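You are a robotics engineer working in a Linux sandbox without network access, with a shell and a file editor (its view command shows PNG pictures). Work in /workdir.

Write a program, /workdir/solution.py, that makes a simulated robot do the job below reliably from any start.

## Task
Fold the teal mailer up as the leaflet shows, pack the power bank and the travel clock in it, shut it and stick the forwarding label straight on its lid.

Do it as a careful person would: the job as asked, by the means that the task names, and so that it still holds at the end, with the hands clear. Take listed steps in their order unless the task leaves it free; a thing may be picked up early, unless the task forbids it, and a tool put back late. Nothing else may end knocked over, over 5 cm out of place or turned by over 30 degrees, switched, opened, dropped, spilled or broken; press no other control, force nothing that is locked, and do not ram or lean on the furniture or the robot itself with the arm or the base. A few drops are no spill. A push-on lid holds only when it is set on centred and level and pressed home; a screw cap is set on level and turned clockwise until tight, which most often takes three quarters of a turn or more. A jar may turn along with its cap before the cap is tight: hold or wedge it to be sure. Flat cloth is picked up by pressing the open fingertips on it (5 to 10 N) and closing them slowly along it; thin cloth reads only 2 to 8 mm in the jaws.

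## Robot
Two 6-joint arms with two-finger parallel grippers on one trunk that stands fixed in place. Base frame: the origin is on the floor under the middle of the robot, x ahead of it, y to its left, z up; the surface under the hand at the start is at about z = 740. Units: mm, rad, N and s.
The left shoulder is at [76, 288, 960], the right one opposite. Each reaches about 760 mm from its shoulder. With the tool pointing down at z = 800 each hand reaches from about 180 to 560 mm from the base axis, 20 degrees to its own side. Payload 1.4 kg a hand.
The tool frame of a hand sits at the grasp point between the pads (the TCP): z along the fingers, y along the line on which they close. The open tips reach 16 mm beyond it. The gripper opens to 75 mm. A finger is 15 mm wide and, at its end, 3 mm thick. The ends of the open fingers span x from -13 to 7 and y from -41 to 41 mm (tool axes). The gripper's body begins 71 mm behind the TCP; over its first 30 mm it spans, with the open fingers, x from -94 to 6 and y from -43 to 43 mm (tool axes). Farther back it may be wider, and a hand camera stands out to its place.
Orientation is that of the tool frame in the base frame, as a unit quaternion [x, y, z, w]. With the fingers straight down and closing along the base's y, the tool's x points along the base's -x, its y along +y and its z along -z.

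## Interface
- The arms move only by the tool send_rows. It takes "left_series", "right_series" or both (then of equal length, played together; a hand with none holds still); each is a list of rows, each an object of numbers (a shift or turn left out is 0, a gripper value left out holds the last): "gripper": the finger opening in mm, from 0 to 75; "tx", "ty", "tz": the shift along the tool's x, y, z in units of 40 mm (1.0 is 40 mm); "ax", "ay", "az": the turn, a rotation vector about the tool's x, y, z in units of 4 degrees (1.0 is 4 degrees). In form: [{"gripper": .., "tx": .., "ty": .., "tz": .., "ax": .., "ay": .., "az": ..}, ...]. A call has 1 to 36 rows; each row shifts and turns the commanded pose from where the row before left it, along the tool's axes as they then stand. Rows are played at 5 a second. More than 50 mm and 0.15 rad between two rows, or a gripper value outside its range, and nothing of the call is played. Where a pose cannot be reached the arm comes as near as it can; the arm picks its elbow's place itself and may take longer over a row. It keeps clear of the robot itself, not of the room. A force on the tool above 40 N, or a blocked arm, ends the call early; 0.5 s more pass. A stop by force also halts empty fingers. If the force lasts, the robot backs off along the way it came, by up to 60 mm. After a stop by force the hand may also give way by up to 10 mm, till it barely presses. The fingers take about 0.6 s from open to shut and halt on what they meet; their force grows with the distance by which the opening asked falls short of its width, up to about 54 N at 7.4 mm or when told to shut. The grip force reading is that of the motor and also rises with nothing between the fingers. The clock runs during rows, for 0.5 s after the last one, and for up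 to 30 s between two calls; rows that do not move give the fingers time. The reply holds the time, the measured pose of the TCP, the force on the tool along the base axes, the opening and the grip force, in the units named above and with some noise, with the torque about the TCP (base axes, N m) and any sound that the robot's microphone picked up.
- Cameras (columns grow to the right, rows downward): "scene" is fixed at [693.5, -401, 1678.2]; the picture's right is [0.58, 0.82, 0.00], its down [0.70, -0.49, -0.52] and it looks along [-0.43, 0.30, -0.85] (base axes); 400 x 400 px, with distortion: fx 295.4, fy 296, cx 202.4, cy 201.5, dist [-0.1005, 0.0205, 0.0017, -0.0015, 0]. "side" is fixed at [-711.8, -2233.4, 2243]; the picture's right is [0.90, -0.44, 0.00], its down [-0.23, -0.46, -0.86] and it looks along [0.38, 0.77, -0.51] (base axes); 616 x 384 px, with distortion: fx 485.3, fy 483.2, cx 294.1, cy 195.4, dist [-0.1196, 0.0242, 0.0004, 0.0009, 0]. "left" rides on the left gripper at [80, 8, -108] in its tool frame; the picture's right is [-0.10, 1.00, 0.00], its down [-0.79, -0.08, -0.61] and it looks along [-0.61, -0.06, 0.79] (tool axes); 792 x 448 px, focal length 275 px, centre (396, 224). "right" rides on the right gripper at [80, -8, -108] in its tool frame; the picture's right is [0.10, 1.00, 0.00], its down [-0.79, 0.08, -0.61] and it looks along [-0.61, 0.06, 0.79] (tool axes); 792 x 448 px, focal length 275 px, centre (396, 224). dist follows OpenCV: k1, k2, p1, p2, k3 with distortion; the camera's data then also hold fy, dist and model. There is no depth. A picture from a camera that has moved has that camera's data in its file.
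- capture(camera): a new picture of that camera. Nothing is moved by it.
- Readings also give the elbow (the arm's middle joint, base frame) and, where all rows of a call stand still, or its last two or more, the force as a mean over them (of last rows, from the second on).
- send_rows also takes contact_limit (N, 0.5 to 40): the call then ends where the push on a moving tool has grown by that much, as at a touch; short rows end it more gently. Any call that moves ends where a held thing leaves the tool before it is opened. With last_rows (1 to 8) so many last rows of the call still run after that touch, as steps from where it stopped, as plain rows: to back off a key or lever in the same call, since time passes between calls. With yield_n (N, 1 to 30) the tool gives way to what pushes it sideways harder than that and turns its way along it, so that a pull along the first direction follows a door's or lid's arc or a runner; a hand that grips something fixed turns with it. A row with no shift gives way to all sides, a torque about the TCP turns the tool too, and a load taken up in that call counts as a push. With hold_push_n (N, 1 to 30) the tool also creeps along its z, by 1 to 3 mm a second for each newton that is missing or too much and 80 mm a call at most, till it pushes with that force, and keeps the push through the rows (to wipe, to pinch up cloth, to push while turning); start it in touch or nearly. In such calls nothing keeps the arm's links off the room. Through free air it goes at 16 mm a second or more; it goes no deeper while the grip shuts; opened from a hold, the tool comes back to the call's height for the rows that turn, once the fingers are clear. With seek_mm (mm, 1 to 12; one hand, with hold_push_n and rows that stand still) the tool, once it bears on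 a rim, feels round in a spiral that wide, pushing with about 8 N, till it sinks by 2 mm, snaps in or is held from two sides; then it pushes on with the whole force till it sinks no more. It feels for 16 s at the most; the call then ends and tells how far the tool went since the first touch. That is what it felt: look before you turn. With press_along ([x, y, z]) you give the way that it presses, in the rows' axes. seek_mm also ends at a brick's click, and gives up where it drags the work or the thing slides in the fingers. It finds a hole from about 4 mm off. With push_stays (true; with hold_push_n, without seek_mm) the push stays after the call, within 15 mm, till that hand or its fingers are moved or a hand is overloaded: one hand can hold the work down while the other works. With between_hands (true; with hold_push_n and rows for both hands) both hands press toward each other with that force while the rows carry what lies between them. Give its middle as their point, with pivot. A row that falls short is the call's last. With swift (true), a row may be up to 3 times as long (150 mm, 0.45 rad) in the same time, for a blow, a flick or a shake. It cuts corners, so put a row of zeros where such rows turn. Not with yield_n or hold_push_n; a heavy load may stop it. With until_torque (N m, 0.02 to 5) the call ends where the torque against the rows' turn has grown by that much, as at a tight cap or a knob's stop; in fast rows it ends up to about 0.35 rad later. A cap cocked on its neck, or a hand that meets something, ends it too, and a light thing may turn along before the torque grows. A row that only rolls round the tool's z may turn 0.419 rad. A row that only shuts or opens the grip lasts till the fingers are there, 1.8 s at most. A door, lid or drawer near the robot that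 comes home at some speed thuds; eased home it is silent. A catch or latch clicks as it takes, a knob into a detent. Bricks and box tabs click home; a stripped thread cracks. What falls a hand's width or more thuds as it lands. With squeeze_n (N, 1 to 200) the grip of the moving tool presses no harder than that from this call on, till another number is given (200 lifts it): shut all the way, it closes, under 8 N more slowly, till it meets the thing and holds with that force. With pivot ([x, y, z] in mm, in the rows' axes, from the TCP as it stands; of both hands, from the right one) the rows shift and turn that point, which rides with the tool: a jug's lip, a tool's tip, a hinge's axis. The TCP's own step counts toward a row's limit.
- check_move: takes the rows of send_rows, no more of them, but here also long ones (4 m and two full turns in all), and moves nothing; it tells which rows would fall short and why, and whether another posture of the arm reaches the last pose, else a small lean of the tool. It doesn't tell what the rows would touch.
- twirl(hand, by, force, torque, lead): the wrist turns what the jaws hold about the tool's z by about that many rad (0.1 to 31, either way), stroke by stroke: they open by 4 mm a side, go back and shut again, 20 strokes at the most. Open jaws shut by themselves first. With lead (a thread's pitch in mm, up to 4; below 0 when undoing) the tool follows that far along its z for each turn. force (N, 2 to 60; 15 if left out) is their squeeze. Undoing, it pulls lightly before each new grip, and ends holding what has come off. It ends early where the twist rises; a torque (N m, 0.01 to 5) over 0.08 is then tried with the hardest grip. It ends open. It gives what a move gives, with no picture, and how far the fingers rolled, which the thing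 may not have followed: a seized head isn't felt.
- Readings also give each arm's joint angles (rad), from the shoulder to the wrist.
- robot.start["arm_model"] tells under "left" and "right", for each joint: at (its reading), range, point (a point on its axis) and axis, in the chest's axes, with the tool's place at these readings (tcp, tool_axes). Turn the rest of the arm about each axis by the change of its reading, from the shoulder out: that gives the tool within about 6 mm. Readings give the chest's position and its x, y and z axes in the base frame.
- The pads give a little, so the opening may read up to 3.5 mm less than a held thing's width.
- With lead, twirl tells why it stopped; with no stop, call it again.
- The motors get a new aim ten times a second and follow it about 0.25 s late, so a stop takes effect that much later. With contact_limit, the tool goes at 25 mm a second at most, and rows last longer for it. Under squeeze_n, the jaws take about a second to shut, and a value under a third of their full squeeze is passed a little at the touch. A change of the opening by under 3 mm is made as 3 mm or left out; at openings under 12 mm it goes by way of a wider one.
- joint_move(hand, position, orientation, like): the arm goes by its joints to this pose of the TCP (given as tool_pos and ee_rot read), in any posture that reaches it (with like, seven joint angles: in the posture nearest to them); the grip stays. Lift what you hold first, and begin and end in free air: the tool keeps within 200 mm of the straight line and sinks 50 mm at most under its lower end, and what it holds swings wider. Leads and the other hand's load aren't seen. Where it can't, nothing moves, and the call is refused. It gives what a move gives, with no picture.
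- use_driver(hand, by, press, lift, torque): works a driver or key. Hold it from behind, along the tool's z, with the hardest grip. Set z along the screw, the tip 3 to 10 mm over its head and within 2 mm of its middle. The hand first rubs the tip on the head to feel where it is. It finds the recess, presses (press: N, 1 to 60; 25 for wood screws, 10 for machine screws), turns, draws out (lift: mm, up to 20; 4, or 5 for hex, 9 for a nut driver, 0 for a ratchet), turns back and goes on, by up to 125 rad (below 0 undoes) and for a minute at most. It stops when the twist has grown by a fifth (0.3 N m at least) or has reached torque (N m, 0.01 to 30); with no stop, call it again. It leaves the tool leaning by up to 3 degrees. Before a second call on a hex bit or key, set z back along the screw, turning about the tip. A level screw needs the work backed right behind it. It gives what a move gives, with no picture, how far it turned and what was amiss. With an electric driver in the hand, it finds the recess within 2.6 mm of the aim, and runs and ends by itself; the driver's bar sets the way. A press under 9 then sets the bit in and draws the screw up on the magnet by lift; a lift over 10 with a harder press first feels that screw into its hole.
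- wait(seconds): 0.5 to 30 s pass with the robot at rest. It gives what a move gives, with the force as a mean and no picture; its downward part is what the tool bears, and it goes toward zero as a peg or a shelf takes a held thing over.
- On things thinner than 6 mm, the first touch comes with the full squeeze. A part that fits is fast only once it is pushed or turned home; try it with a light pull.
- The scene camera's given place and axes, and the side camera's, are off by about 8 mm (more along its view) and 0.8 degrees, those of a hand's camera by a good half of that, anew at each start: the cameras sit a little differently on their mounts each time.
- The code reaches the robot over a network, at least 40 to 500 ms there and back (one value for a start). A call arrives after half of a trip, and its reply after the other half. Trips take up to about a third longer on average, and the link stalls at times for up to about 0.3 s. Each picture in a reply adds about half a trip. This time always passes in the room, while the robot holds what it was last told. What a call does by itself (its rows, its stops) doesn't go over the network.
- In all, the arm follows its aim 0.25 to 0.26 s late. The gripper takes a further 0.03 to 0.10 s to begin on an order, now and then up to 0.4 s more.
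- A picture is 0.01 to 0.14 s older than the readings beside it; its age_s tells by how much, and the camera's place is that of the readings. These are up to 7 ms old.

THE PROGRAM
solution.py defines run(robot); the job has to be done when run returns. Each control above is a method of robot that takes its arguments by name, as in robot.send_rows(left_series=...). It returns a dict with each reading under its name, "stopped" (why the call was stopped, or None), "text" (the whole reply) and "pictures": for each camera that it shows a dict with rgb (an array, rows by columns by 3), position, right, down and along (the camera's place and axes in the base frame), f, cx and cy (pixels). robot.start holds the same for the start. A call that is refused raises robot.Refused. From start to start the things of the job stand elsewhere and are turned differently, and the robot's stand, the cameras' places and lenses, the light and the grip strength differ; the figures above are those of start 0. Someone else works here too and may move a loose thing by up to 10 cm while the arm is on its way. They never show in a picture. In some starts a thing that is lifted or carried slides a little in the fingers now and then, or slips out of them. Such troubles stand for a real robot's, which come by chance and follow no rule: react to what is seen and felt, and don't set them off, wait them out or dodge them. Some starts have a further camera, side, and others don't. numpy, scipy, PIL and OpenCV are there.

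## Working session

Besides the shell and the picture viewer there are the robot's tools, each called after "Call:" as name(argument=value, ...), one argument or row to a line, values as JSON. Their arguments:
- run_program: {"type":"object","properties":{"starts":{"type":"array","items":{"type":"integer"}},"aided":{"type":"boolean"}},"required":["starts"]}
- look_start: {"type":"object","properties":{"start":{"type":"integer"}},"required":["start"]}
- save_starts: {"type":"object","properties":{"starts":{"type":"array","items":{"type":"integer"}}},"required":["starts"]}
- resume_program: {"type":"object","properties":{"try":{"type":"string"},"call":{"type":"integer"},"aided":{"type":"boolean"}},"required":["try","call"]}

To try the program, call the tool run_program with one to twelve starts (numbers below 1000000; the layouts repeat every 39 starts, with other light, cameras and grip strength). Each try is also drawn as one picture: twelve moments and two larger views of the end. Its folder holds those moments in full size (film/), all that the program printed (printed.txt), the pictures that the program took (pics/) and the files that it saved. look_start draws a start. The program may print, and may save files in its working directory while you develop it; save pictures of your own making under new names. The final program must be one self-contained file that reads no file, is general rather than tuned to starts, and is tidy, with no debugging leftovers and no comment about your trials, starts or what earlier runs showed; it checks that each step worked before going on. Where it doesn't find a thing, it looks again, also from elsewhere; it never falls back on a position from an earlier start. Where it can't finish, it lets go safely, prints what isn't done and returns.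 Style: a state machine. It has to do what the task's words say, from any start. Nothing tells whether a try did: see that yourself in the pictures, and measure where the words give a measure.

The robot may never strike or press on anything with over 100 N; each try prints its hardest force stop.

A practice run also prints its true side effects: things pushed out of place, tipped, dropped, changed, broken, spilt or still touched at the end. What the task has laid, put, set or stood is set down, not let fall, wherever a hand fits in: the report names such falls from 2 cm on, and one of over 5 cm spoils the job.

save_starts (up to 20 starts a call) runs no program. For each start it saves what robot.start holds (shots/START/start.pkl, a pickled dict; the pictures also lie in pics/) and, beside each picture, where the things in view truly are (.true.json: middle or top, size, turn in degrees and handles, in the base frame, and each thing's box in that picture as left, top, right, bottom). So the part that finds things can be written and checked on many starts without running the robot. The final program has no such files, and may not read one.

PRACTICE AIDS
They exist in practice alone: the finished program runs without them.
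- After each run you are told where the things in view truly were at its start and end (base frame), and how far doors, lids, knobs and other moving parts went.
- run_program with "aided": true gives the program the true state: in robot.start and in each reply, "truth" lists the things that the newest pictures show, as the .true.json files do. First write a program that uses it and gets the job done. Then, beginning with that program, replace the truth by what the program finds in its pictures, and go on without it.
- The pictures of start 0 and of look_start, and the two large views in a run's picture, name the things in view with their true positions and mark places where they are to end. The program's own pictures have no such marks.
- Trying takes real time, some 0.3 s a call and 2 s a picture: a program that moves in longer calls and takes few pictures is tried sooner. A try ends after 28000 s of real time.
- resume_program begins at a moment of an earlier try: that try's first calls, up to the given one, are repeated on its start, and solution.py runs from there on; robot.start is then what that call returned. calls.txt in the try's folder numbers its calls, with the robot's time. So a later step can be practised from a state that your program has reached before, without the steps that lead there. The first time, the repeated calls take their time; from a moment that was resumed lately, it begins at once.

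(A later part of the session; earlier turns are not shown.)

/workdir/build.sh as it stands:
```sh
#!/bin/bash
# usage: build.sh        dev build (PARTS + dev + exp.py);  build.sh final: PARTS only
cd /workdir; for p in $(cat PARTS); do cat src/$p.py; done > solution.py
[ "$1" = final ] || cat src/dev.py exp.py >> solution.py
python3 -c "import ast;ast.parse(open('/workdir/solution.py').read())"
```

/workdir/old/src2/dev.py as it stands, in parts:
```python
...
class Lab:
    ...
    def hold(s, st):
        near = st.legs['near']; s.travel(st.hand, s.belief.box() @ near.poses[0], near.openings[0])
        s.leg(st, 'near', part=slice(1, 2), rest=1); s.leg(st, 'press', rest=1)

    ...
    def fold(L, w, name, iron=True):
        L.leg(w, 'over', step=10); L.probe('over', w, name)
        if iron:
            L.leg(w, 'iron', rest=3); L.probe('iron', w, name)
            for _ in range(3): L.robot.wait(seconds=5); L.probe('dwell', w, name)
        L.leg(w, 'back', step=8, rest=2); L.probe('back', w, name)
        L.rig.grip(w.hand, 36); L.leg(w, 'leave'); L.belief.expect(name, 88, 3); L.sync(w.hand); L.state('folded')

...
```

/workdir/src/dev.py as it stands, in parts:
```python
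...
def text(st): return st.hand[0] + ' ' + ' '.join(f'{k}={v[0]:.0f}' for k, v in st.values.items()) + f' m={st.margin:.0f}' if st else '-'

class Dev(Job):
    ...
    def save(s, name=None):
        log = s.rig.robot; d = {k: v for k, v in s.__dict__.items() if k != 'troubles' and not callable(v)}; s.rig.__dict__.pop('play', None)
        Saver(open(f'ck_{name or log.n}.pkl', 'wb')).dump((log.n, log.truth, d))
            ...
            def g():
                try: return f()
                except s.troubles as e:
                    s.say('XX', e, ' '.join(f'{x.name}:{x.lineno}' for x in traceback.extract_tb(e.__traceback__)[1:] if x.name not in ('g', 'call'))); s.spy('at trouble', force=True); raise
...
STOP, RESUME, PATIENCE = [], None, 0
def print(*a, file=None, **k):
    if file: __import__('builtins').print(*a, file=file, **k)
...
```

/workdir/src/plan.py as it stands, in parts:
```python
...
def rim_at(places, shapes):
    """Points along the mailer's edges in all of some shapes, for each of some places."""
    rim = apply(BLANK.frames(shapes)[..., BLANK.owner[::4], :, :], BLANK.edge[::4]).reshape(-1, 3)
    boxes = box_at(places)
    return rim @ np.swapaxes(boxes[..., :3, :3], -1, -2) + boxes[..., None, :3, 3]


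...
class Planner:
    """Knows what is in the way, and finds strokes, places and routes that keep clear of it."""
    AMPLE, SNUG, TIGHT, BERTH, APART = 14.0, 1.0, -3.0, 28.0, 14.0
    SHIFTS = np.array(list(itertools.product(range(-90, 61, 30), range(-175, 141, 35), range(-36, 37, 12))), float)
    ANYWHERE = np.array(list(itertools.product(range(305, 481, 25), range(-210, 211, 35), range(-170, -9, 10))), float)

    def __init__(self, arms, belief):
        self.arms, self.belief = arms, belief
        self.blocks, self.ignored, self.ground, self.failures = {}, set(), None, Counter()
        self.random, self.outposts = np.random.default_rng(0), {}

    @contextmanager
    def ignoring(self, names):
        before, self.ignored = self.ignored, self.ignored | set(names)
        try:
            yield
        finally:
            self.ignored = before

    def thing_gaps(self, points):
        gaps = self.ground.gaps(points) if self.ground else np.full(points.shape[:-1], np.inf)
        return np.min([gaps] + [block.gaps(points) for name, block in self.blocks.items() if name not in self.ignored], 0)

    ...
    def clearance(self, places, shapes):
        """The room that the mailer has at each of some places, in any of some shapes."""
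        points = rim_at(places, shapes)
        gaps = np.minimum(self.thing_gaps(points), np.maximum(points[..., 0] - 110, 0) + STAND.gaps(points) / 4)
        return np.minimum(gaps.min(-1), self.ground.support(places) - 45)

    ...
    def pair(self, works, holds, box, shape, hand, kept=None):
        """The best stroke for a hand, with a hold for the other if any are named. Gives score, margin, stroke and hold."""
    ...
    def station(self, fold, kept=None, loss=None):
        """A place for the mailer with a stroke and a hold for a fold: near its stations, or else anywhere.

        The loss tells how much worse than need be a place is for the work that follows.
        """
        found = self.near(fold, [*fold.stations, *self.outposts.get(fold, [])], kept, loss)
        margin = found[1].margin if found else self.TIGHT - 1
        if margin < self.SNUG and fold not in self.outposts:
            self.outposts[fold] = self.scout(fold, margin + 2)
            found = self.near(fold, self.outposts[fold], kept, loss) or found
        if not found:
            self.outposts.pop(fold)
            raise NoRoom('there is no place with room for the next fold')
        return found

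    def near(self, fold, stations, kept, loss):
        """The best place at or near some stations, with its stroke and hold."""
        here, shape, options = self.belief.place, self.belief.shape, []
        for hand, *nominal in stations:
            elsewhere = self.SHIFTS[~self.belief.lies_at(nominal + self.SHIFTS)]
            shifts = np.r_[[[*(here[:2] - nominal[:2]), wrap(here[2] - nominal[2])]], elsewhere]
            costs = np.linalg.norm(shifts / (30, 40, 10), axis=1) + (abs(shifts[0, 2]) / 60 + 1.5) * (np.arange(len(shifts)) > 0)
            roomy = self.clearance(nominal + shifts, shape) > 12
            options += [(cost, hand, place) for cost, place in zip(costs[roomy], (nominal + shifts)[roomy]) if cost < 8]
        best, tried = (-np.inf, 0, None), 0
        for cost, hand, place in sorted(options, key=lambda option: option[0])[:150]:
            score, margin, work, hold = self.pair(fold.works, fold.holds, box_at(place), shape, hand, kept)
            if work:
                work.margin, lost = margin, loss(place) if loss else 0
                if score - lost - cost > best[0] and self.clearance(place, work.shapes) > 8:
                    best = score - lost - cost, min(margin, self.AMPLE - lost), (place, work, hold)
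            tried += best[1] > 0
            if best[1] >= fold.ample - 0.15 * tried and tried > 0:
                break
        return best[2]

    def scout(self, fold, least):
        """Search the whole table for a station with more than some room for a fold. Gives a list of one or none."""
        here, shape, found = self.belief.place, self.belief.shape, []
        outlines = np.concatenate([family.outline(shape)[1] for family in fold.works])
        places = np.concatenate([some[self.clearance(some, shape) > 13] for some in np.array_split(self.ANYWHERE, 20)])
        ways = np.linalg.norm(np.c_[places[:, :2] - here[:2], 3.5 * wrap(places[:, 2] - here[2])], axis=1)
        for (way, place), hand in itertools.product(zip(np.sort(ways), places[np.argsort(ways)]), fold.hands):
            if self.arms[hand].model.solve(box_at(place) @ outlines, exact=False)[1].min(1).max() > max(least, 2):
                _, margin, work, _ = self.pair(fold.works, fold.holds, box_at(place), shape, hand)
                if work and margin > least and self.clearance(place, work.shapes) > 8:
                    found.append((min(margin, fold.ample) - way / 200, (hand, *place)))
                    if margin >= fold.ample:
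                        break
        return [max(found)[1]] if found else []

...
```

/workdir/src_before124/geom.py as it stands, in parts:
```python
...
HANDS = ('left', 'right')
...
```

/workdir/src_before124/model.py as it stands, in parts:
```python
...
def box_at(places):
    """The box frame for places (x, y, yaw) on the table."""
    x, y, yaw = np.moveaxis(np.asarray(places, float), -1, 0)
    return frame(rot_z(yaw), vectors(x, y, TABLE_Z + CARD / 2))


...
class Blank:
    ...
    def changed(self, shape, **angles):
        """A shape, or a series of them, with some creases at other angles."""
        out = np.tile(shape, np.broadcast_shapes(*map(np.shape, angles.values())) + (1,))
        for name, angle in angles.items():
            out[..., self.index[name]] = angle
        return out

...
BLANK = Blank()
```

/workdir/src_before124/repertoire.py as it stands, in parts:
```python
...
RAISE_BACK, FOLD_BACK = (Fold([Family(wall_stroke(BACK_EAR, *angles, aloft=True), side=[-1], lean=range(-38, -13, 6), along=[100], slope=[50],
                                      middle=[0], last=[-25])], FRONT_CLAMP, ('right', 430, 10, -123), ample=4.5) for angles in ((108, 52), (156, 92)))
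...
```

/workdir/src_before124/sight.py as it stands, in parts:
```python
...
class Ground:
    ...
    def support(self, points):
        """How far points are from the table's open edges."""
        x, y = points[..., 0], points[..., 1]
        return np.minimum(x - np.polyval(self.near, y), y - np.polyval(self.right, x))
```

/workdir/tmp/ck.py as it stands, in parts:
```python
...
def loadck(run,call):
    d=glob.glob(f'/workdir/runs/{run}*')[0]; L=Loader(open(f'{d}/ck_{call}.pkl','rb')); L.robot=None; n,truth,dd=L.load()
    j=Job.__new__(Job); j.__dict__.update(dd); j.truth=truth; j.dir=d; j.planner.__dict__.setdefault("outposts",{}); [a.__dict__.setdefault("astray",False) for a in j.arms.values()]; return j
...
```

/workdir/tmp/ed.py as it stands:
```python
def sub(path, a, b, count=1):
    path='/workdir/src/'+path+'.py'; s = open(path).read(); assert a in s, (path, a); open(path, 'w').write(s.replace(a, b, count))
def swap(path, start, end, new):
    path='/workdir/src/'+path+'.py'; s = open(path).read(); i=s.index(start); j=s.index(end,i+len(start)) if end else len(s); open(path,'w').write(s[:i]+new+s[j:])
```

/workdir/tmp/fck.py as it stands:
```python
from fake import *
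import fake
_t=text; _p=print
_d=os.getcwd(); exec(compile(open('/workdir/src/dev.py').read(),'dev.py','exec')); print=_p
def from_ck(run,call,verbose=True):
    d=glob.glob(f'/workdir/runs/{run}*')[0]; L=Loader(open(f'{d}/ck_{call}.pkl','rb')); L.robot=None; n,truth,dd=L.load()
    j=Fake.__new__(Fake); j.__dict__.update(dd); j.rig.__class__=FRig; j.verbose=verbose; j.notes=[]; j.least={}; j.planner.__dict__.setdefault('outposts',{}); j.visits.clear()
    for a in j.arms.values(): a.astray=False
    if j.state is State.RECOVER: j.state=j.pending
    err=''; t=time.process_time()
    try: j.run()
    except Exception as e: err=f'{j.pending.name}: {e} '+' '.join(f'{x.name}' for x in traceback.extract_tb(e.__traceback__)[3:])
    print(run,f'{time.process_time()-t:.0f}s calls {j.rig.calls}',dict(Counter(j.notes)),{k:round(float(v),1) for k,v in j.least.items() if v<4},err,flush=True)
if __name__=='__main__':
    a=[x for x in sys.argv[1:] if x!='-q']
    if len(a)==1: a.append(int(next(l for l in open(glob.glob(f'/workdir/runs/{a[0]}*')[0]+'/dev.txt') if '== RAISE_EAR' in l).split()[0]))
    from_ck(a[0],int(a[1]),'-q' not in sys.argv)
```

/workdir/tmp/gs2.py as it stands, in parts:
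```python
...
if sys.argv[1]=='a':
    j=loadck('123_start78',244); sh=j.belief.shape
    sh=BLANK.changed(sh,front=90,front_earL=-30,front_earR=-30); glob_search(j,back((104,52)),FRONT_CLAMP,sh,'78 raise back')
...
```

```bash
cd /workdir/tmp; export OMP_NUM_THREADS=1; sed -n '/class Ground/,$p' ../src/sight.py; cat > t78.py <<'E'
from why import *
j=loadck('123_start78',244); P=j.planner; g=P.ground
xs,ys=np.arange(850,100,-2.),np.arange(600,-650,-2.)
pts=np.stack([*np.meshgrid(xs,ys,indexing='ij'),np.full((len(xs),len(ys)),745.)],-1)
a=P.thing_gaps(pts); s=g.support(pts)
im=np.zeros(a.shape+(3,),np.uint8); im[...,1]=np.clip(a*4,0,200); im[...,2]=(s<0)*120; im[a<13]=(160,160,160); im[a<1]=255
for p in ((300,-120,-78),(370,-145,-155)):
    r=rim_at(np.array(p,float),BLANK.changed(j.belief.shape,front=90))
    for q in r: cv2.circle(im,(int((600-q[1])/2),int((850-q[0])/2)),1,(255,0,0) if p[0]==300 else (0,0,255))
cv2.imwrite('a.png',im)
print({k:v for k,v in j.truth.items() if 'leaf' in k})
sh=BLANK.changed(j.belief.shape,front=90,front_earL=-30,front_earR=-30)
with P.ignoring(i.name for i in j.items):
  for p in ((300,-120,-78),(305,-105,-80),(305,-140,-70),(330,-175,-60),(355,-175,-120),(330,-175,-120),(305,-175,-120),(370,-175,-140)):
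    print(p,P.clearance(np.array(p,float),sh),[text(P.pair(RAISE_BACK.works,RAISE_BACK.holds,box_at(p),sh,h)[2]) for h in HANDS])
E
python3 t78.py; python3 - <<'E'
from PIL import Image
a=Image.open('/workdir/tmp/a.png'); b=Image.open('/workdir/runs/123_start78/pics/000_scene.png').resize((600,600))
c=Image.new('RGB',(a.width+600,600)); c.paste(a,(0,0)); c.paste(b,(a.width,0)); c.save('/workdir/tmp/a.png')
E
```

```text
class Ground:
    """Where the table is bare. Its near and right edges are open; whatever else bounds it is tall, and leans back like the leaflet."""
    CELL, CORNER = 6.0, np.array([60.0, -780.0])

    def __init__(self, shots, panels, blocks):
        cells = np.moveaxis(np.indices((150, 260)), 0, -1) * self.CELL + self.CORNER
        points = vectors(cells[..., 0], cells[..., 1], TABLE_Z)
        bare = np.zeros(cells.shape[:2], bool)
        for shot in shots:
            seen = apply(inverse(shot.camera), points)
            bare |= shot.lens.shows(seen) & Colours(sample(shot.image, shot.lens.project(seen))).table & ~shot.hidden(seen)
        labels = ndimage.label(ndimage.binary_opening(bare, iterations=2))[0]
        bare = (labels > 0) & (np.bincount(labels[30:110, 55:205].ravel(), minlength=labels.max() + 1)[labels] > 100)
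        covered = (BLANK.gaps(panels, points.reshape(-1, 3)).min(0) < 15).reshape(bare.shape)
        for block in blocks:
            covered |= block.gaps(points) < 45
        self.near = self.edge(cells[:, 58:202], bare[:, 58:202], covered[:, 58:202])
        self.right = self.edge(*(np.swapaxes(part[55:105], 0, 1) for part in (cells[..., ::-1], bare, covered)))
        wall = max(np.percentile((bare * cells[..., 1])[55:105].max(1), 25) - 20, 500)
        unseen = (self.support(points) < np.where(cells[..., 1] > 450, 140, 40)) & (cells[..., 1] < wall)
        free = ndimage.binary_closing(bare | covered, iterations=3) | unseen
        self.room = self.CELL * ndimage.distance_transform_edt(ndimage.binary_fill_holes(free))

    @staticmethod
    def edge(cells, bare, covered):
        """Slope and intercept of the line at which the bare cells begin, from the columns in which nothing covers it."""
        first, columns = bare.argmax(0), np.arange(bare.shape[1])
        plain = bare.any(0) & ~covered[np.maximum(first - 3, 0), columns]
        if plain.sum() < 8:
            raise Setback('the edges of the table were not found')
        slope, intercept = siegelslopes(*cells[first, columns][plain].T)
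        return slope, intercept

    def gaps(self, points):
        feet = points[..., :2] - 0.4 * np.clip(points[..., 2:] - TABLE_Z, 0, 250) * X[:2]
        cell = np.clip(np.round((feet - self.CORNER) / self.CELL), 0, np.subtract(self.room.shape, 1)).astype(int)
        return self.room[cell[..., 0], cell[..., 1]] - self.CELL

    def support(self, points):
        """How far points are from the table's open edges."""
        x, y = points[..., 0], points[..., 1]
        return np.minimum(x - np.polyval(self.near, y), y - np.polyval(self.right, x))
{'leaflet': {'name': 'leaflet', 'centre': [705.0, -101.0, 873.0], 'size': [420.0, 193.0, 265.0], 'yaw': -88.0, 'tilt': 0, 'foot_top_z': [740.0, 1005.0]}}
(300, -120, -78) 10.970562748477143 ['l side=1 lean=-26 along=-100 slope=50 middle=0 last=-25 m=4', '-']
(305, -105, -80) 2.4852813742385713 ['l side=1 lean=-26 along=-100 slope=50 middle=0 last=-25 m=4', '-']
(305, -140, -70) 6.0 ['l side=1 lean=-26 along=-100 slope=50 middle=0 last=-25 m=5', '-']
(330, -175, -60) -6.0 ['-', '-']
(355, -175, -120) -6.0 ['-', 'r side=-1 lean=-26 along=100 slope=50 middle=0 last=-25 m=4']
(330, -175, -120) -6.0 ['-', '-']
(305, -175, -120) 24.0 ['-', '-']
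(370, -175, -140) 0.0 ['-', '-']
```

View /workdir/tmp/a.png

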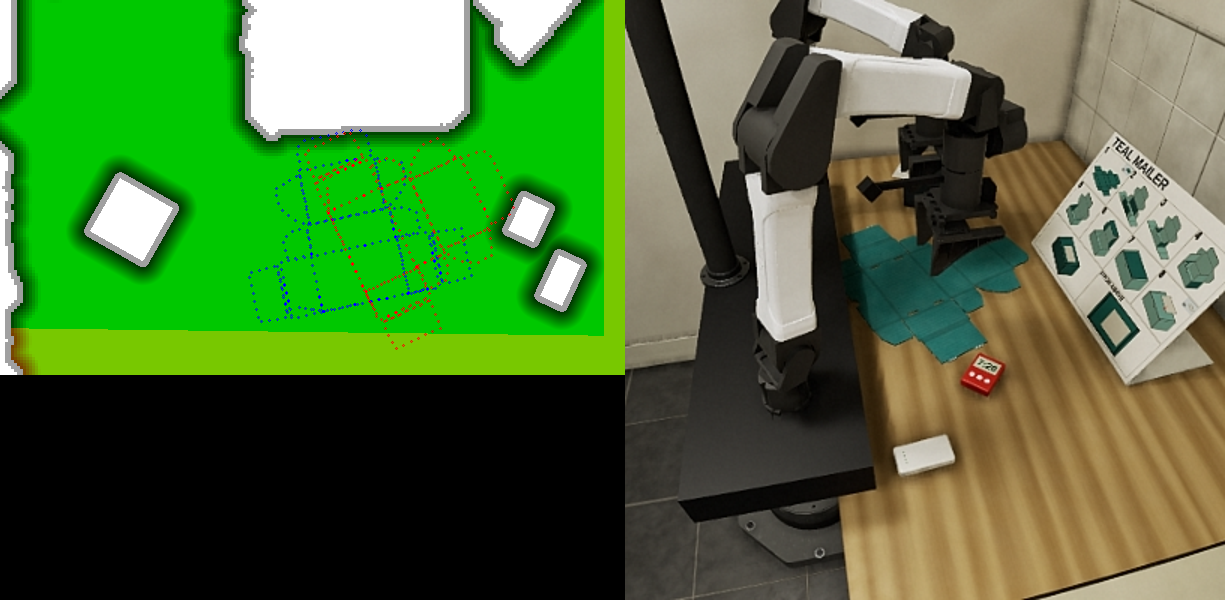

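```bash
cd /workdir/tmp; export OMP_NUM_THREADS=1; python3 - <<'E'
from ed import *
sub('plan',"range(305, 481, 25), range(-210","range(300, 476, 25), range(-210")
swap('plan',"        found = self.near(fold, [*fold","        if not found:","""        found = self.near(fold, self.outposts.get(fold, []), kept, loss, 5) or self.near(fold, fold.stations, kept, loss, 12)
        margin = found[1].margin if found else self.TIGHT - 1
        if margin < self.SNUG and fold not in self.outposts:
            self.outposts[fold] = self.scout(fold, margin + 2, 5)
            found = self.near(fold, self.outposts[fold], kept, loss, 5) or found
""")
sub('plan',"def near(self, fold, stations, kept, loss):\n        \"\"\"The best place at or near some stations, with its stroke and hold.","def near(self, fold, stations, kept, loss, berth):\n        \"\"\"The best place at or near some stations that keeps a berth, with its stroke and hold.")
sub('plan',"roomy = self.clearance(nominal + shifts, shape) > 12","roomy = self.clearance(nominal + shifts, shape) > berth")
sub('plan',"best[0] and self.clearance(place, work.shapes) > 8","best[0] and self.clearance(place, work.shapes) > berth - 4")
sub('plan',"def scout(self, fold, least):","def scout(self, fold, least, berth):")
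sub('plan',"self.clearance(some, shape) > 13]","self.clearance(some, shape) > berth]")
sub('plan',"margin > least and self.clearance(place, work.shapes) > 8","margin > least and self.clearance(place, work.shapes) > berth - 4")
E
(python3 fck.py 123_start78 > f0.txt 2>&1 &  python3 fck.py 123_start61 > f22.txt 2>&1; wait); cut -c1-170 f0.txt | sed -n 14,45p; tail -1 f0.txt; cut -c1-170 f22.txt | sed -n 16,30p; tail -1 f22.txt
```

```text
== FOLD_FRONT 13s 54
  drag [ 310. -110. -131.] [ 370. -145. -155.] [ 340.  -127.5 -143. ]
  drag [ 340.  -127.5 -143. ] [ 370. -145. -155.] [ 370. -145. -155.]
  stroke r side=1 lean=20 along=-25 m=13
== FOLD_FRONT 25s 76
== FOLD_BACK 25s 76
  grasp power bank r facing=1 lean=-10 tilt=0 skew=0 along=-15 m=13
  parked power bank [ 410. -520.]
  take r side=1 lean=15 along=-40 m=45
  carry [ 370. -145. -155.] [ 300. -105. -110.] [ 300. -105. -110.]
  take l side=-1 lean=15 along=-40 m=23
  stroke r side=-1 lean=-26 along=100 slope=50 middle=0 last=-25 m=6
== FOLD_BACK 43s 114
  take l side=-1 lean=15 along=-40 m=23
  carry [ 300. -105. -110.] [ 400.   10. -111.] [ 400.   10. -111.]
  stroke r side=-1 lean=-26 along=100 slope=50 middle=0 last=-25 m=6
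== FOLD_BACK 44s 137
== FOLD_EARS 44s 137
  take r side=1 lean=15 along=40 m=45
  carry [ 400.   10. -111.] [420. -90. -58.] [420. -90. -58.]
  stroke l up=-1 along=-76 lean=35 twist=-120 first=-20 last=30 m=4
== FOLD_EARS 66s 156
  take l side=-1 lean=15 along=-40 m=27
  carry [420. -90. -58.] [ 420.   20. -122.] [ 420.   20. -122.]
  stroke r up=1 along=82 lean=35 twist=120 first=-5 last=15 m=6
== FOLD_EARS 69s 179
  carry [ 420.   20. -122.] [420. -20. -74.] [420. -20. -74.]
  take r side=1 lean=30 along=40 m=35
  stroke l up=1 along=90 lean=45 twist=210 first=-20 last=30 m=12
== FOLD_EARS 74s 203
  take l side=-1 lean=30 along=-40 m=34
  carry [420. -20. -74.] [ 420.   20. -106.] [ 420.   20. -106.]
123_start78 109s calls 458 {'P': 2, 'd': 6, 't': 20, 's': 11} {'FOLD_EARS': 3.6} 
  drag [310. -75. 229.] [ 370.  -40. -143.] [370. -40. 217.]
  stroke r side=1 lean=30 along=-50 m=10
== FOLD_FRONT 18s 77
== FOLD_BACK 18s 77
  take l side=-1 lean=15 along=-40 m=13
  carry [370. -40. 217.] [ 325.  -35. -110.] [ 325.  -35. -110.]
  stroke r side=-1 lean=-26 along=100 slope=50 middle=0 last=-25 m=6
== FOLD_BACK 45s 98
  take r side=1 lean=15 along=-40 m=45
  carry [ 325.  -35. -110.] [330.   0. -90.] [330.  -0. -90.]
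  stroke l side=1 lean=-32 along=-100 slope=50 middle=0 last=-25 m=7
== FOLD_BACK 46s 120
== FOLD_EARS 46s 120
  take r side=1 lean=15 along=40 m=44
  carry [330.  -0. -90.] [420. -55. -58.] [420. -55. -58.]
123_start61 96s calls 441 {'P': 2, 'd': 4, 't': 19, 's': 11} {'FOLD_EARS': 3.5} 
```

```bash
cd /workdir/tmp; export OMP_NUM_THREADS=1; python3 - <<'E'
from ed import *
swap('plan',"        found = self.near(fold, self.outposts.get(","        if not found:","""        found = self.near(fold, fold.stations, kept, loss, 12)
        margin = found[1].margin if found else self.TIGHT - 1
        if margin < self.SNUG:
            if fold not in self.outposts:
                self.outposts[fold] = self.scout(fold, margin + 2, 5)
            found = self.near(fold, self.outposts[fold], kept, loss, 5) or found
""")
E
STOP=PACK python3 fck.py 123_start68 427 | cut -c1-150; grep -E "^4[12][0-9] " ../runs/123_start68/dev.txt | cut -c1-170 | tail -12
```

```text
== ROLL_SIDES 1s 0
  take r side=1 lean=15 along=22 m=35
  carry [425.8 -20.7 -73.9] [420. -20. -58.] [420. -20. -58.]
  stroke l side=1 lean=-45 along=-185 slope=40 m=20
== ROLL_SIDES 2s 18
  take r side=1 lean=42 along=22 m=6
  stroke l lean=50 slope=50 twist=0 m=20
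== ROLL_SIDES 3s 31
  carry [420. -20. -58.] [390. -20. -90.] [390. -20. -90.]
  stroke l side=1 lean=30 along=0 m=19
== ROLL_SIDES 4s 56
== ROLL_SIDES 4s 56
  take l side=-1 lean=42 along=-22 m=21
  stroke r side=-1 lean=30 along=0 m=13
== ROLL_SIDES 6s 83
== ROLL_SIDES 6s 83
== PACK 6s 83
123_start68 5s calls 83 {'s': 2, 't': 3} {} 
411   look r 237 0.94 [422.  -21.2 -73.8] d[-7. -0.  0.] f=89 b=79(76) feR=-29 beR=85 feL=91 beL=93 wL=37
427   look r 192 0.93 [425.8 -20.7 -73.9] d[-3.  0. -1.] f=88 b=78 feR=86 beR=85 feL=91? beL=93? wL=37?
427 == FOLD_EARS cpu 90 clock 1080
427 == ROLL_SIDES cpu 90 clock 1080
427  take r side=1 lean=15 along=22 m=34
```

```bash
cd /workdir; cat > exp.py <<'E'
STOP=['PACK']; Dev.SPY=['ROLL_SIDES']; PATIENCE=3
RESUME='/workdir/runs/123_start68/ck_427.pkl'
E
./build.sh; cd tmp; (OMP_NUM_THREADS=1 nohup sh -c 'for r in ../runs/121_start* ../runs/123_start*; do python3 fck.py -q $(basename $r); done' > allck.txt 2>&1 &) ; sleep 1; echo started
```

```text
started
```

Call:
resume_program(
  try="123_start68",
  call=427,
  aided=true,
)

```text
start 68: the program ran to its end; ended at 1390 s after 158 calls; force stops 0; side effects: none; picture: runs/124_start68/film.png
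truly, at the start (base frame, mm): teal mailer middle [335.0, -11.0, 741.0], turned -104.0 degrees; power bank middle [291.0, -408.0, 748.0], turned -74.0 degrees; teal mailer inside top [339.0, -12.0, 743.0], turned -104.0 degrees; travel clock middle [512.0, -321.0, 749.0], turned 93.0 degrees; forwarding label middle [510.0, 161.0, 815.0], turned -101.0 degrees; teal mailer right inner wall middle [290.0, -195.0, 741.0], turned to 0.0 degrees (shut 90.0, open 0.0); teal mailer right wall top middle [298.0, -162.0, 741.0], turned to -0.0 degrees (shut 90.0, open 0.0); teal mailer front wall middle [250.0, 10.0, 741.0], turned to 0.0 degrees (shut 90.0, open 0.0); teal mailer left front ear middle [277.0, 116.0, 741.0], turned to -0.0 degrees (shut 90.0, open 0.0); teal mailer right outer wall middle [306.0, -128.0, 741.0], turned to -0.0 degrees (shut 90.0, open 0.0); teal mailer left outer wall middle [364.0, 105.0, 741.0], turned to -0.0 degrees (shut 90.0, open 0.0); teal mailer right back ear middle [393.0, -139.0, 741.0], turned to -0.0 degrees (shut 90.0, open 0.0); teal mailer left wall top middle [372.0, 139.0, 741.0], turned to -0.0 degrees (shut 90.0, open 0.0); teal mailer right front ear middle [225.0, -97.0, 741.0], turned to -0.0 degrees (shut 90.0, open 0.0); teal mailer left inner wall middle [380.0, 172.0, 741.0], turned to 0.0 degrees (shut 90.0, open 0.0); teal mailer back wall middle [421.0, -32.0, 741.0], turned to -0.0 degrees (shut 90.0, open 0.0)
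truly, at the end (base frame, mm): teal mailer middle [413.0, -26.0, 741.0], turned -91.0 degrees; power bank middle [413.0, -462.0, 748.0], turned -65.0 degrees; teal mailer inside top [417.0, -26.0, 743.0], turned -91.0 degrees; travel clock middle [293.0, -521.0, 749.0], turned 90.0 degrees; forwarding label middle [510.0, 161.0, 815.0], turned -101.0 degrees; teal mailer right wall top middle [411.0, -111.0, 805.0], turned to 81.2 degrees (shut 90.0, open 0.0); teal mailer right front ear middle [379.0, -111.0, 772.0], turned to 89.5 degrees (shut 90.0, open 0.0); teal mailer right inner wall middle [411.0, -108.0, 775.0], turned to 98.1 degrees (shut 90.0, open 0.0); teal mailer right outer wall middle [411.0, -115.0, 773.0], turned to 89.6 degrees (shut 90.0, open 0.0); teal mailer right back ear middle [443.0, -112.0, 772.0], turned to 89.5 degrees (shut 90.0, open 0.0); teal mailer front wall middle [356.0, -25.0, 773.0], turned to 89.3 degrees (shut 90.0, open 0.0); teal mailer right lid wing middle [469.0, -128.0, 860.0], turned to 0.8 degrees (shut 90.0, open 0.0); teal mailer lid middle [471.0, -27.0, 859.0], turned to 0.6 degrees (shut 90.0, open 0.0); teal mailer back wall middle [470.0, -27.0, 773.0], turned to 88.9 degrees (shut 90.0, open 0.0); teal mailer tuck flap middle [472.0, -27.0, 942.0], turned to 0.6 degrees (shut 90.0, open 0.0); teal mailer left wall top middle [415.0, 59.0, 805.0], turned to 82.7 degrees (shut 90.0, open 0.0)
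truly, parts that move: teal mailer right inner wall turns from 90 (shut) to 0 (open) degrees: 0 at the start, 0 to 111.5 on the way, 98.1 at the end; teal mailer right wall top turns from 90 (shut) to 0 (open) degrees: -0 at the start, -0.2 to 99.6 on the way, 81.2 at the end; teal mailer front wall turns from 90 (shut) to 0 (open) degrees: 0 at the start, 0 to 155.7 on the way, 89.3 at the end; teal mailer left front ear turns from 90 (shut) to 0 (open) degrees: -0 at the start, -55.7 to 171.7 on the way, 89.5 at the end; teal mailer right outer wall turns from 90 (shut) to 0 (open) degrees: -0 at the start, -0 to 90.4 on the way, 89.6 at the end; teal mailer left outer wall turns from 90 (shut) to 0 (open) degrees: -0 at the start, -2.3 to 90.4 on the way, 89.6 at the end; teal mailer right back ear turns from 90 (shut) to 0 (open) degrees: -0 at the start, -27.8 to 154.2 on the way, 89.5 at the end; teal mailer left wall top turns from 90 (shut) to 0 (open) degrees: -0 at the start, -0.2 to 99 on the way, 82.7 at the end
```

```bash
cd /workdir; cut -c1-190 runs/124_start68/dev.txt | head -50; cat tmp/allck.txt | cut -c1-200
```

```text
427 == ROLL_SIDES cpu 1 clock 1080
427  take r side=1 lean=15 along=22 m=35
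433   look r 233 0.73 [424.9 -18.2 -74. ] d[-4.  3. -0.] f=88 b=77 feR=86 beR=85 feL=89? beL=86(90) wL=39
439   spy in [ 21.8 -58.1  36. ] w 30.1 F [-0.4  1.5  2.6] [429.0, -21.0, 741.0] -74.0 0 b=76 beL=90 beR=84 f=88 feL=89 feR=85 
447  carry [425.8 -20.7 -73.9] [420. -20. -58.] [417.2 -20.7 -57.6]
448  stroke l side=1 lean=-45 along=-185 slope=40 m=19
450   look l 188 0.79 [417.7 -23.6 -57.5] d[-4. -1.  0.] f=88 b=76 feR=85 beR=83 feL=88 beL=90 wL=40
456   spy in [-101.1   66.6  124.8] w 54.0 F [-3.5 -3.   0.2] [422.0, -23.0, 742.0] -58.0 0 b=76 beL=90 beR=84 f=88 feL=89 feR=85 wL=37 
458   spy shut [-100.8   67.6  125.3] w 2.2 F [-0.2  0.4  0.1] [422.0, -23.0, 742.0] -58.0 0 b=76 beL=90 beR=84 f=88 feL=89 feR=85 wL=40 
460   spy over [-103.8  107.5  116.8] w 2.2 F [-1.1 -6.   1.1] [425.0, -21.0, 742.0] -58.0 0 b=74 beL=90 beR=84 f=88 feL=89 feR=85 wL=-33 
462   spy back [-110.2   89.   121.1] w 2.2 F [1.6 4.2 0. ] [425.0, -20.0, 741.0] -57.0 0 b=76 beL=90 beR=84 f=87 feL=89 feR=85 
465   look l 242 0.87 [422.4 -21.1 -57.1] d[-3. -1. -0.] f=87 b=77 feR=82(85) beR=83 feL=88 beL=90 wL=-6(-1)
465 == ROLL_SIDES cpu 3 clock 1155
470  carry [422.4 -21.1 -57.1] [420.  15. -60.] [421.1  12.8 -60.5]
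470  take r side=1 lean=42 along=40 m=12
475   look r 285 0.86 [414.6  12.1 -60.4] d[-5.  2.  1.] f=89 b=77 feR=88 beR=87 feL=89 beL=89
480   spy in [ 40.6 -58.2  37.6] w 29.5 F [ 0.7 -0.2  2.2] [420.0, 10.0, 741.0] -61.0 0 b=77 beL=90 beR=84 f=89 feL=89 feR=85 
485  stroke l lean=50 slope=50 twist=0 m=19
487   look l 250 0.69 [413.9   9.2 -60.1] d[-4. -1.  1.] f=90 b=76 feR=86 beR=87 feL=90 beL=88
492   spy push [-105.4   35.5  118.9] w 0.0 F [ 1.3  6.4 -1.2] [418.0, 9.0, 745.0] -61.0 4 b=92 beL=90 beR=84 f=92 feL=89 feR=85 wL=22 
494   look l 311 0.83 [415.    8.9 -60. ] d[-3. -0.  1.] f=88 b=92(89) feR=86 beR=87 feL=90 beL=88?
494 == ROLL_SIDES cpu 6 clock 1214
499  carry [415.    8.9 -60. ] [390. -20. -90.] [390.1 -21.6 -90.2]
500  stroke l side=1 lean=30 along=0 m=18
502   look l 281 0.89 [391.2 -21.6 -91. ] d[-6. -2. -0.] f=88 b=86 feR=86? beR=85 feL=90 beL=92
510   spy up [-86.    2.6  86.1] w 48.6 F [-4.  -2.4  3.4] [395.0, -22.0, 741.0] -91.0 0 beL=90 beR=84 f=89 feL=90 feR=85 iL=13 oL=90 tL=27 
515   spy over o[-1.2  2.6  4. ] [-71.8   3.3  44.1] w 44.8 F [-2.1 -3.5  3.1] [395.0, -22.0, 741.0] -91.0 0 b=86 beL=92 beR=84 f=89 feL=90 feR=85 iL=18 oL=89 tL=96 
517   spy down [-71.6   1.9  32.6] w 40.1 F [-4.3 -1.4  4.9] [395.0, -22.0, 741.0] -92.0 0 b=86 beL=90 beR=84 f=90 feL=89 feR=85 iL=36 oL=89 tL=98 
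519   spy down [-75.    2.3  25.8] w 33.3 F [-4.2 -1.6  3.6] [395.0, -22.0, 741.0] -92.0 0 b=86 beL=90 beR=84 f=90 feL=89 feR=85 iL=51 oL=89 tL=98 
521   spy down [-77.3   2.6  22.9] w 26.5 F [3.6 1.9 0.7] [395.0, -22.0, 741.0] -92.0 0 b=86 beL=90 beR=84 f=90 feL=90 feR=85 iL=59 oL=90 tL=99 
527   spy wide [-76.2  10.2  25.9] w 27.5 F [-3.6 -4.5  2.3] [401.0, -25.0, 743.0] -93.0 1 b=86 beL=90 beR=84 f=90 feL=90 feR=85 iL=61 oL=90 tL=98 
530   spy level [-74.   11.8  22.4] w 8.6 F [3.4 2.4 9.3] [406.0, -34.0, 742.0] -92.0 0 b=86 beL=90 beR=84 f=90 feL=90 feR=85 iL=111 oL=90 tL=69 
   !! 531 heard: click, click
532   spy seat [-78.8  10.6  19.2] w 16.0 F [-3.6 -3.9 20.3] [406.0, -34.0, 741.0] -92.0 0 b=86 beL=90 beR=84 f=90 feL=90 feR=85 iL=98 oL=90 tL=83 
534   spy ease [-80.3   9.9  21.2] w 9.2 F [ 3.2  3.  -0.6] [402.0, -28.0, 742.0] -92.0 0 b=87 beL=90 beR=84 f=90 feL=90 feR=85 iL=98 oL=90 tL=83 
536   spy loose [-84.3   2.1  14.8] w 24.1 F [ 3.4  3.4 -1.9] [402.0, -28.0, 741.0] -92.0 0 b=88 beL=90 beR=84 f=90 feL=90 feR=85 iL=97 oL=90 tL=83 
537 == ROLL_SIDES cpu 8 clock 1300
538   look l 337 0.84 [399.4 -27.4 -91.6] d[-3.  1.  0.] f=90 b=89 feR=87 beR=83
538 == ROLL_SIDES cpu 8 clock 1300
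538  take l side=-1 lean=42 along=-22 m=22
540   look l 137 0.79 [397.4 -27.2 -91.1] d[-5.  1.  1.] f=90 b=88 feR=86 beR=82
543   spy in [-20.6 -56.9  38.6] w 30.2 F [-2.9 -3.2  1.4] [402.0, -28.0, 741.0] -92.0 0 b=88 beR=84 f=90 feR=85 
547  stroke r side=-1 lean=30 along=0 m=9
549   look r 291 0.94 [396.9 -26.3 -91.2] d[-7.  2.  1.] t[-0.2  1.9 -0.2] f=88 b=88 feR=86 beR=86
555   spy up [85.7  1.5 85.3] w 49.3 F [ 3.8 -2.   3.5] [404.0, -28.0, 742.0] -91.0 1 beR=90 f=90 feR=90 iR=13 oR=90 tR=26 
562   spy over o[-7.3  7.8  9. ] [73.3  3.6 44.3] w 44.6 F [ 2.1 -4.4  4.6] [404.0, -28.0, 741.0] -91.0 0 beR=89 f=89 feR=89 iR=28 oR=85 tR=88 
564   spy down [71.6  0.8 31.8] w 38.9 F [ 3.5 -2.8  5.3] [404.0, -28.0, 741.0] -91.0 0 b=88 beR=90 f=89 feR=90 iR=35 oR=90 tR=100 
566   spy down [74.   1.2 24.5] w 34.0 F [ 3.5 -1.6  3.2] [404.0, -28.0, 741.0] -91.0 0 b=88 beR=90 f=89 feR=90 iR=47 oR=90 tR=100 
568   spy down [79.  -0.8 15.3] w 28.1 F [-1.4  0.3  3.8] [404.0, -28.0, 741.0] -91.0 0 b=88 beR=89 f=89 feR=89 iR=62 oR=89 tR=98 
574   spy wide [77.6  9.1 21.5] w 28.6 F [ 1.9 -2.   4. ] [413.0, -28.0, 745.0] -89.0 2 b=88 beR=90 f=89 feR=90 iR=65 oR=90 tR=96 
121_start127 84s calls 417 {'d': 6, 't': 17, 's': 10, 'P': 1} {'FOLD_EARS': 2.7} 
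121_start40 60s calls 428 {'P': 2, 'd': 4, 't': 19, 's': 10} {} 
121_start52 63s calls 420 {'P': 2, 'd': 4, 't': 18, 's': 10} {} 
121_start54 72s calls 426 {'P': 2, 'd': 5, 't': 18, 's': 9} {} 
121_start55 62s calls 415 {'P': 2, 'd': 3, 't': 18, 's': 9} {} 
121_start58 57s calls 410 {'P': 2, 'd': 4, 't': 17, 's': 8} {} 
121_start59 57s calls 414 {'P': 2, 'd': 3, 't': 18, 's': 9} {} 
121_start80 56s calls 415 {'P': 2, 'd': 3, 't': 18, 's': 9} {} 
121_start83 63s calls 408 {'t': 18, 'P': 2, 'd': 1, 's': 11} {} 
121_start85 72s calls 431 {'P': 2, 'd': 4, 't': 19, 's': 10} {'RAISE_FRONT': 2.8, 'FOLD_BACK': 3.3} 
121_start87 55s calls 405 {'d': 3, 't': 18, 's': 9, 'P': 1} {} 
121_start90 91s calls 425 {'P': 2, 'd': 5, 't': 18, 's': 9} {'FOLD_BACK': 3.1, 'FOLD_EARS': 3.4} 
123_start129 92s calls 425 {'P': 2, 'd': 5, 't': 18, 's': 9} {'FOLD_EARS': 3.5} 
123_start43 56s calls 425 {'P': 2, 'd': 3, 't': 19, 's': 9} {} 
123_start56 61s calls 421 {'P': 2, 'd': 4, 't': 18, 's': 9} {} 
123_start60 69s calls 426 {'P': 2, 'd': 5, 't': 18, 's': 9} {} 
123_start61 98s calls 441 {'P': 2, 'd': 4, 't': 19, 's': 11} {} 
123_start62 79s calls 445 {'P': 2, 'd': 5, 't': 19, 's': 10} {} 
123_start63 56s calls 400 {'P': 1, 'd': 2, 't': 18, 's': 9} {} 
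```

```bash
cd /workdir; pkill -f fck.py; pkill -f allck; cat tmp/allck.txt | tail -n +20; cat > exp.py <<'E'
STOP=[]; Dev.SPY=['SHUT']; PATIENCE=6
E
./build.sh; rm -rf src_before125; cp -r src src_before125
```

```text
(no output)
```

Call:
run_program(
  starts=[78,61,76,68,63,45,66,67,70,73,74,75],
  aided=true,
)

```text
start 78: the program ran to its end; ended at 2143 s after 811 calls; force stops 0; side effects: none; picture: runs/125_start78/film.png
truly, at the start (base frame, mm): teal mailer middle [290.0, 27.0, 741.0], turned -71.0 degrees; power bank middle [243.0, -371.0, 748.0], turned -86.0 degrees; teal mailer inside top [294.0, 28.0, 743.0], turned -71.0 degrees; travel clock middle [377.0, -241.0, 749.0], turned -43.0 degrees; forwarding label middle [371.0, 370.0, 815.0], turned -119.0 degrees; teal mailer left back ear middle [336.0, 159.0, 741.0], turned to 0.0 degrees (shut 90.0, open 0.0); teal mailer left outer wall middle [251.0, 140.0, 741.0], turned to -0.0 degrees (shut 90.0, open 0.0); teal mailer back wall middle [374.0, 56.0, 741.0], turned to -0.0 degrees (shut 90.0, open 0.0); teal mailer left wall top middle [240.0, 173.0, 741.0], turned to -0.0 degrees (shut 90.0, open 0.0); teal mailer right inner wall middle [352.0, -152.0, 741.0], turned to 0.0 degrees (shut 90.0, open 0.0); teal mailer right wall top middle [341.0, -119.0, 741.0], turned to -0.0 degrees (shut 90.0, open 0.0); teal mailer right front ear middle [244.0, -105.0, 741.0], turned to -0.0 degrees (shut 90.0, open 0.0); teal mailer left lid wing middle [423.0, 179.0, 741.0], turned to 0.0 degrees (shut 90.0, open 0.0); teal mailer left inner wall middle [228.0, 206.0, 741.0], turned to 0.0 degrees (shut 90.0, open 0.0); teal mailer right outer wall middle [330.0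, -87.0, 741.0], turned to -0.0 degrees (shut 90.0, open 0.0); teal mailer left front ear middle [172.0, 102.0, 741.0], turned to -0.0 degrees (shut 90.0, open 0.0)
truly, at the end (base frame, mm): teal mailer middle [438.0, 10.0, 741.0], turned -128.0 degrees; power bank middle [460.0, 36.0, 751.0], turned -128.0 degrees; teal mailer inside top [441.0, 8.0, 743.0], turned -128.0 degrees; travel clock middle [422.0, -19.0, 752.0], turned -138.0 degrees; forwarding label middle [428.0, 0.0, 804.0], turned -130.0 degrees; label feeder middle [369.0, 361.0, 777.0], turned -119.0 degrees; teal mailer right wall top middle [385.0, -56.0, 805.0], turned to 86.8 degrees (shut 90.0, open 0.0); teal mailer right outer wall middle [383.0, -59.0, 773.0], turned to 89.6 degrees (shut 90.0, open 0.0); teal mailer right back ear middle [409.0, -76.0, 771.0], turned to 89.5 degrees (shut 90.0, open 0.0); teal mailer right inner wall middle [387.0, -53.0, 774.0], turned to 92.6 degrees (shut 90.0, open 0.0); teal mailer right lid wing middle [391.0, -50.0, 779.0], turned to 91.2 degrees (shut 90.0, open 0.0); teal mailer right front ear middle [360.0, -37.0, 772.0], turned to 89.5 degrees (shut 90.0, open 0.0); teal mailer front wall middle [393.0, 46.0, 773.0], turned to 89.4 degrees (shut 90.0, open 0.0); teal mailer left front ear middle [466.0, 97.0, 772.0], turned to 89.5 degrees (shut 90.0, open 0.0); teal mailer tuck flap middle [396.0, 44.0, 772.0], turned to 88.1 degrees (shut 90.0, open 0.0); teal mailer left wall top middle [491.0, 77.0, 805.0], turned to 85.6 degrees (shut 90.0, open 0.0)
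truly, parts that move: teal mailer left back ear turns from 90 (shut) to 0 (open) degrees: 0 at the start, -33.4 to 157.9 on the way, 89.5 at the end; teal mailer left outer wall turns from 90 (shut) to 0 (open) degrees: -0 at the start, -0.4 to 90.4 on the way, 89.6 at the end; teal mailer back wall turns from 90 (shut) to 0 (open) degrees: -0 at the start, -3.3 to 149.4 on the way, 91 at the end; teal mailer left wall top turns from 90 (shut) to 0 (open) degrees: -0 at the start, -0 to 98.9 on the way, 85.6 at the end; teal mailer right inner wall turns from 90 (shut) to 0 (open) degrees: 0 at the start, 0 to 110.2 on the way, 92.6 at the end; teal mailer right wall top turns from 90 (shut) to 0 (open) degrees: -0 at the start, -0.1 to 99.5 on the way, 86.8 at the end; teal mailer right front ear turns from 90 (shut) to 0 (open) degrees: -0 at the start, -49.2 to 161.6 on the way, 89.5 at the end; teal mailer left lid wing turns from 90 (shut) to 0 (open) degrees: 0 at the start, 0 to 170.5 on the way, 92.3 at the end

start 61: the program ran to its end; ended at 1845 s after 805 calls; force stops 0; side effects: none; picture: runs/125_start61/film.png
truly, at the start (base frame, mm): teal mailer middle [366.0, 197.0, 741.0], turned 163.0 degrees; power bank middle [421.0, -286.0, 748.0], turned 127.0 degrees; teal mailer inside top [365.0, 193.0, 743.0], turned 163.0 degrees; travel clock middle [274.0, -292.0, 749.0], turned -46.0 degrees; forwarding label middle [445.0, 377.0, 815.0], turned -94.0 degrees; teal mailer tuck flap middle [292.0, -49.0, 741.0], turned to 0.0 degrees (shut 90.0, open 0.0); teal mailer back wall middle [341.0, 113.0, 741.0], turned to -0.0 degrees (shut 90.0, open 0.0); teal mailer front wall middle [391.0, 281.0, 741.0], turned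 to 0.0 degrees (shut 90.0, open 0.0); teal mailer right outer wall middle [251.0, 232.0, 741.0], turned to -0.0 degrees (shut 90.0, open 0.0); teal mailer lid middle [316.0, 30.0, 741.0], turned to 0.0 degrees (shut 90.0, open 0.0); teal mailer right back ear middle [236.0, 146.0, 741.0], turned to 0.0 degrees (shut 90.0, open 0.0); teal mailer right front ear middle [286.0, 312.0, 741.0], turned to -0.0 degrees (shut 90.0, open 0.0); teal mailer right lid wing middle [220.0, 58.0, 741.0], turned to 0.0 degrees (shut 90.0, open 0.0); teal mailer right wall top middle [218.0, 242.0, 741.0], turned to 0.0 degrees (shut 90.0, open 0.0); teal mailer left outer wall middle [481.0, 162.0, 741.0], turned to -0.0 degrees (shut 90.0, open 0.0); teal mailer left lid wing middle [412.0, 1.0, 741.0], turned to 0.0 degrees (shut 90.0, open 0.0)
truly, at the end (base frame, mm): teal mailer middle [439.0, -1.0, 741.0], turned -132.0 degrees; power bank middle [466.0, 16.0, 751.0], turned 48.0 degrees; teal mailer inside top [442.0, -4.0, 743.0], turned -132.0 degrees; travel clock middle [423.0, -28.0, 752.0], turned -131.0 degrees; forwarding label middle [428.0, -10.0, 804.0], turned -132.0 degrees; label feeder middle [470.0, 376.0, 777.0], turned -92.0 degrees; teal mailer right wall top middle [382.0, -64.0, 805.0], turned to 83.8 degrees (shut 90.0, open 0.0); teal mailer right back ear middle [405.0, -85.0, 771.0], turned to 89.5 degrees (shut 90.0, open 0.0); teal mailer right outer wall middle [380.0, -67.0, 773.0], turned to 89.6 degrees (shut 90.0, open 0.0); teal mailer right front ear middle [359.0, -43.0, 772.0], turned to 89.5 degrees (shut 90.0, open 0.0); teal mailer front wall middle [397.0, 37.0, 773.0], turned to 89.4 degrees (shut 90.0, open 0.0); teal mailer tuck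 flap middle [399.0, 35.0, 772.0], turned to 88.2 degrees (shut 90.0, open 0.0); teal mailer left wall top middle [496.0, 62.0, 805.0], turned to 90.0 degrees (shut 90.0, open 0.0); teal mailer left lid wing middle [491.0, 55.0, 779.0], turned to 92.2 degrees (shut 90.0, open 0.0); teal mailer left outer wall middle [498.0, 65.0, 773.0], turned to 89.6 degrees (shut 90.0, open 0.0); teal mailer left inner wall middle [494.0, 59.0, 774.0], turned to 89.4 degrees (shut 90.0, open 0.0)
truly, parts that move: teal mailer tuck flap turns from 90 (shut) to 0 (open) degrees: 0 at the start, 0 to 126.1 on the way, 88.2 at the end; teal mailer back wall turns from 90 (shut) to 0 (open) degrees: -0 at the start, -3.5 to 149.9 on the way, 91 at the end; teal mailer front wall turns from 90 (shut) to 0 (open) degrees: 0 at the start, 0 to 155.2 on the way, 89.4 at the end; teal mailer right outer wall turns from 90 (shut) to 0 (open) degrees: -0 at the start, -0 to 90.4 on the way, 89.6 at the end; teal mailer lid turns from 90 (shut) to 0 (open) degrees: 0 at the start, -19.3 to 91.5 on the way, 91.4 at the end; teal mailer right back ear turns from 90 (shut) to 0 (open) degrees: 0 at the start, -29.9 to 157.4 on the way, 89.5 at the end; teal mailer right front ear turns from 90 (shut) to 0 (open) degrees: -0 at the start, -54.3 to 172 on the way, 89.5 at the end; teal mailer right lid wing turns from 90 (shut) to 0 (open) degrees: 0 at the start, 0 to 169.6 on the way, 91.1 at the end

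start 76: the program ran to its end; ended at 1600 s after 732 calls; force stops 0; side effects: parcel label is still touched; picture: runs/125_start76/film.png
truly, at the start (base frame, mm): teal mailer middle [377.0, 9.0, 741.0], turned -84.0 degrees; power bank middle [685.0, -129.0, 748.0], turned -148.0 degrees; teal mailer inside top [381.0, 9.0, 743.0], turned -84.0 degrees; travel clock middle [367.0, -344.0, 749.0], turned -83.0 degrees; forwarding label middle [504.0, 278.0, 815.0], turned -104.0 degrees; teal mailer right inner wall middle [396.0, -180.0, 741.0], turned to 0.0 degrees (shut 90.0, open 0.0); teal mailer right wall top middle [392.0, -146.0, 741.0], turned to -0.0 degrees (shut 90.0, open 0.0); teal mailer right outer wall middle [389.0, -111.0, 741.0], turned to -0.0 degrees (shut 90.0, open 0.0); teal mailer right front ear middle [301.0, -110.0, 741.0], turned to -0.0 degrees (shut 90.0, open 0.0); teal mailer left front ear middle [279.0, 109.0, 741.0], turned to -0.0 degrees (shut 90.0, open 0.0); teal mailer right back ear middle [474.0, -92.0, 741.0], turned to -0.0 degrees (shut 90.0, open 0.0); teal mailer front wall middle [289.0, 0.0, 741.0], turned to 0.0 degrees (shut 90.0, open 0.0); teal mailer left outer wall middle [365.0, 128.0, 741.0], turned to -0.0 degrees (shut 90.0, open 0.0); teal mailer left wall top middle [361.0, 163.0, 741.0], turned to -0.0 degrees (shut 90.0, open 0.0); teal mailer left inner wall middle [358.0, 197.0, 741.0], turned to 0.0 degrees (shut 90.0, open 0.0); teal mailer back wall middle [464.0, 17.0, 741.0], turned to -0.0 degrees (shut 90.0, open 0.0)
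truly, at the end (base frame, mm): teal mailer middle [434.0, 19.0, 741.0], turned -128.0 degrees; power bank middle [461.0, 39.0, 751.0], turned -131.0 degrees; teal mailer inside top [437.0, 17.0, 743.0], turned -128.0 degrees; travel clock middle [417.0, -9.0, 752.0], turned -129.0 degrees; forwarding label middle [182.0, 345.0, 929.0], turned -178.0 degrees; teal mailer right wall top middle [381.0, -47.0, 805.0], turned to 81.9 degrees (shut 90.0, open 0.0); teal mailer right back ear middle [405.0, -67.0, 771.0], turned to 89.5 degrees (shut 90.0, open 0.0); teal mailer right outer wall middle [379.0, -50.0, 773.0], turned to 89.6 degrees (shut 90.0, open 0.0); teal mailer right lid wing middle [388.0, -41.0, 779.0], turned to 91.8 degrees (shut 90.0, open 0.0); teal mailer right inner wall middle [383.0, -44.0, 774.0], turned to 97.4 degrees (shut 90.0, open 0.0); teal mailer right front ear middle [356.0, -28.0, 772.0], turned to 89.5 degrees (shut 90.0, open 0.0); teal mailer lid middle [434.0, 19.0, 802.0], turned to 91.5 degrees (shut 90.0, open 0.0); teal mailer back wall middle [478.0, -15.0, 773.0], turned to 90.9 degrees (shut 90.0, open 0.0); teal mailer tuck flap middle [392.0, 53.0, 772.0], turned to 88.1 degrees (shut 90.0, open 0.0); teal mailer front wall middle [389.0, 55.0, 773.0], turned to 89.3 degrees (shut 90.0, open 0.0); label feeder middle [538.0, 271.0, 777.0], turned -102.0 degrees
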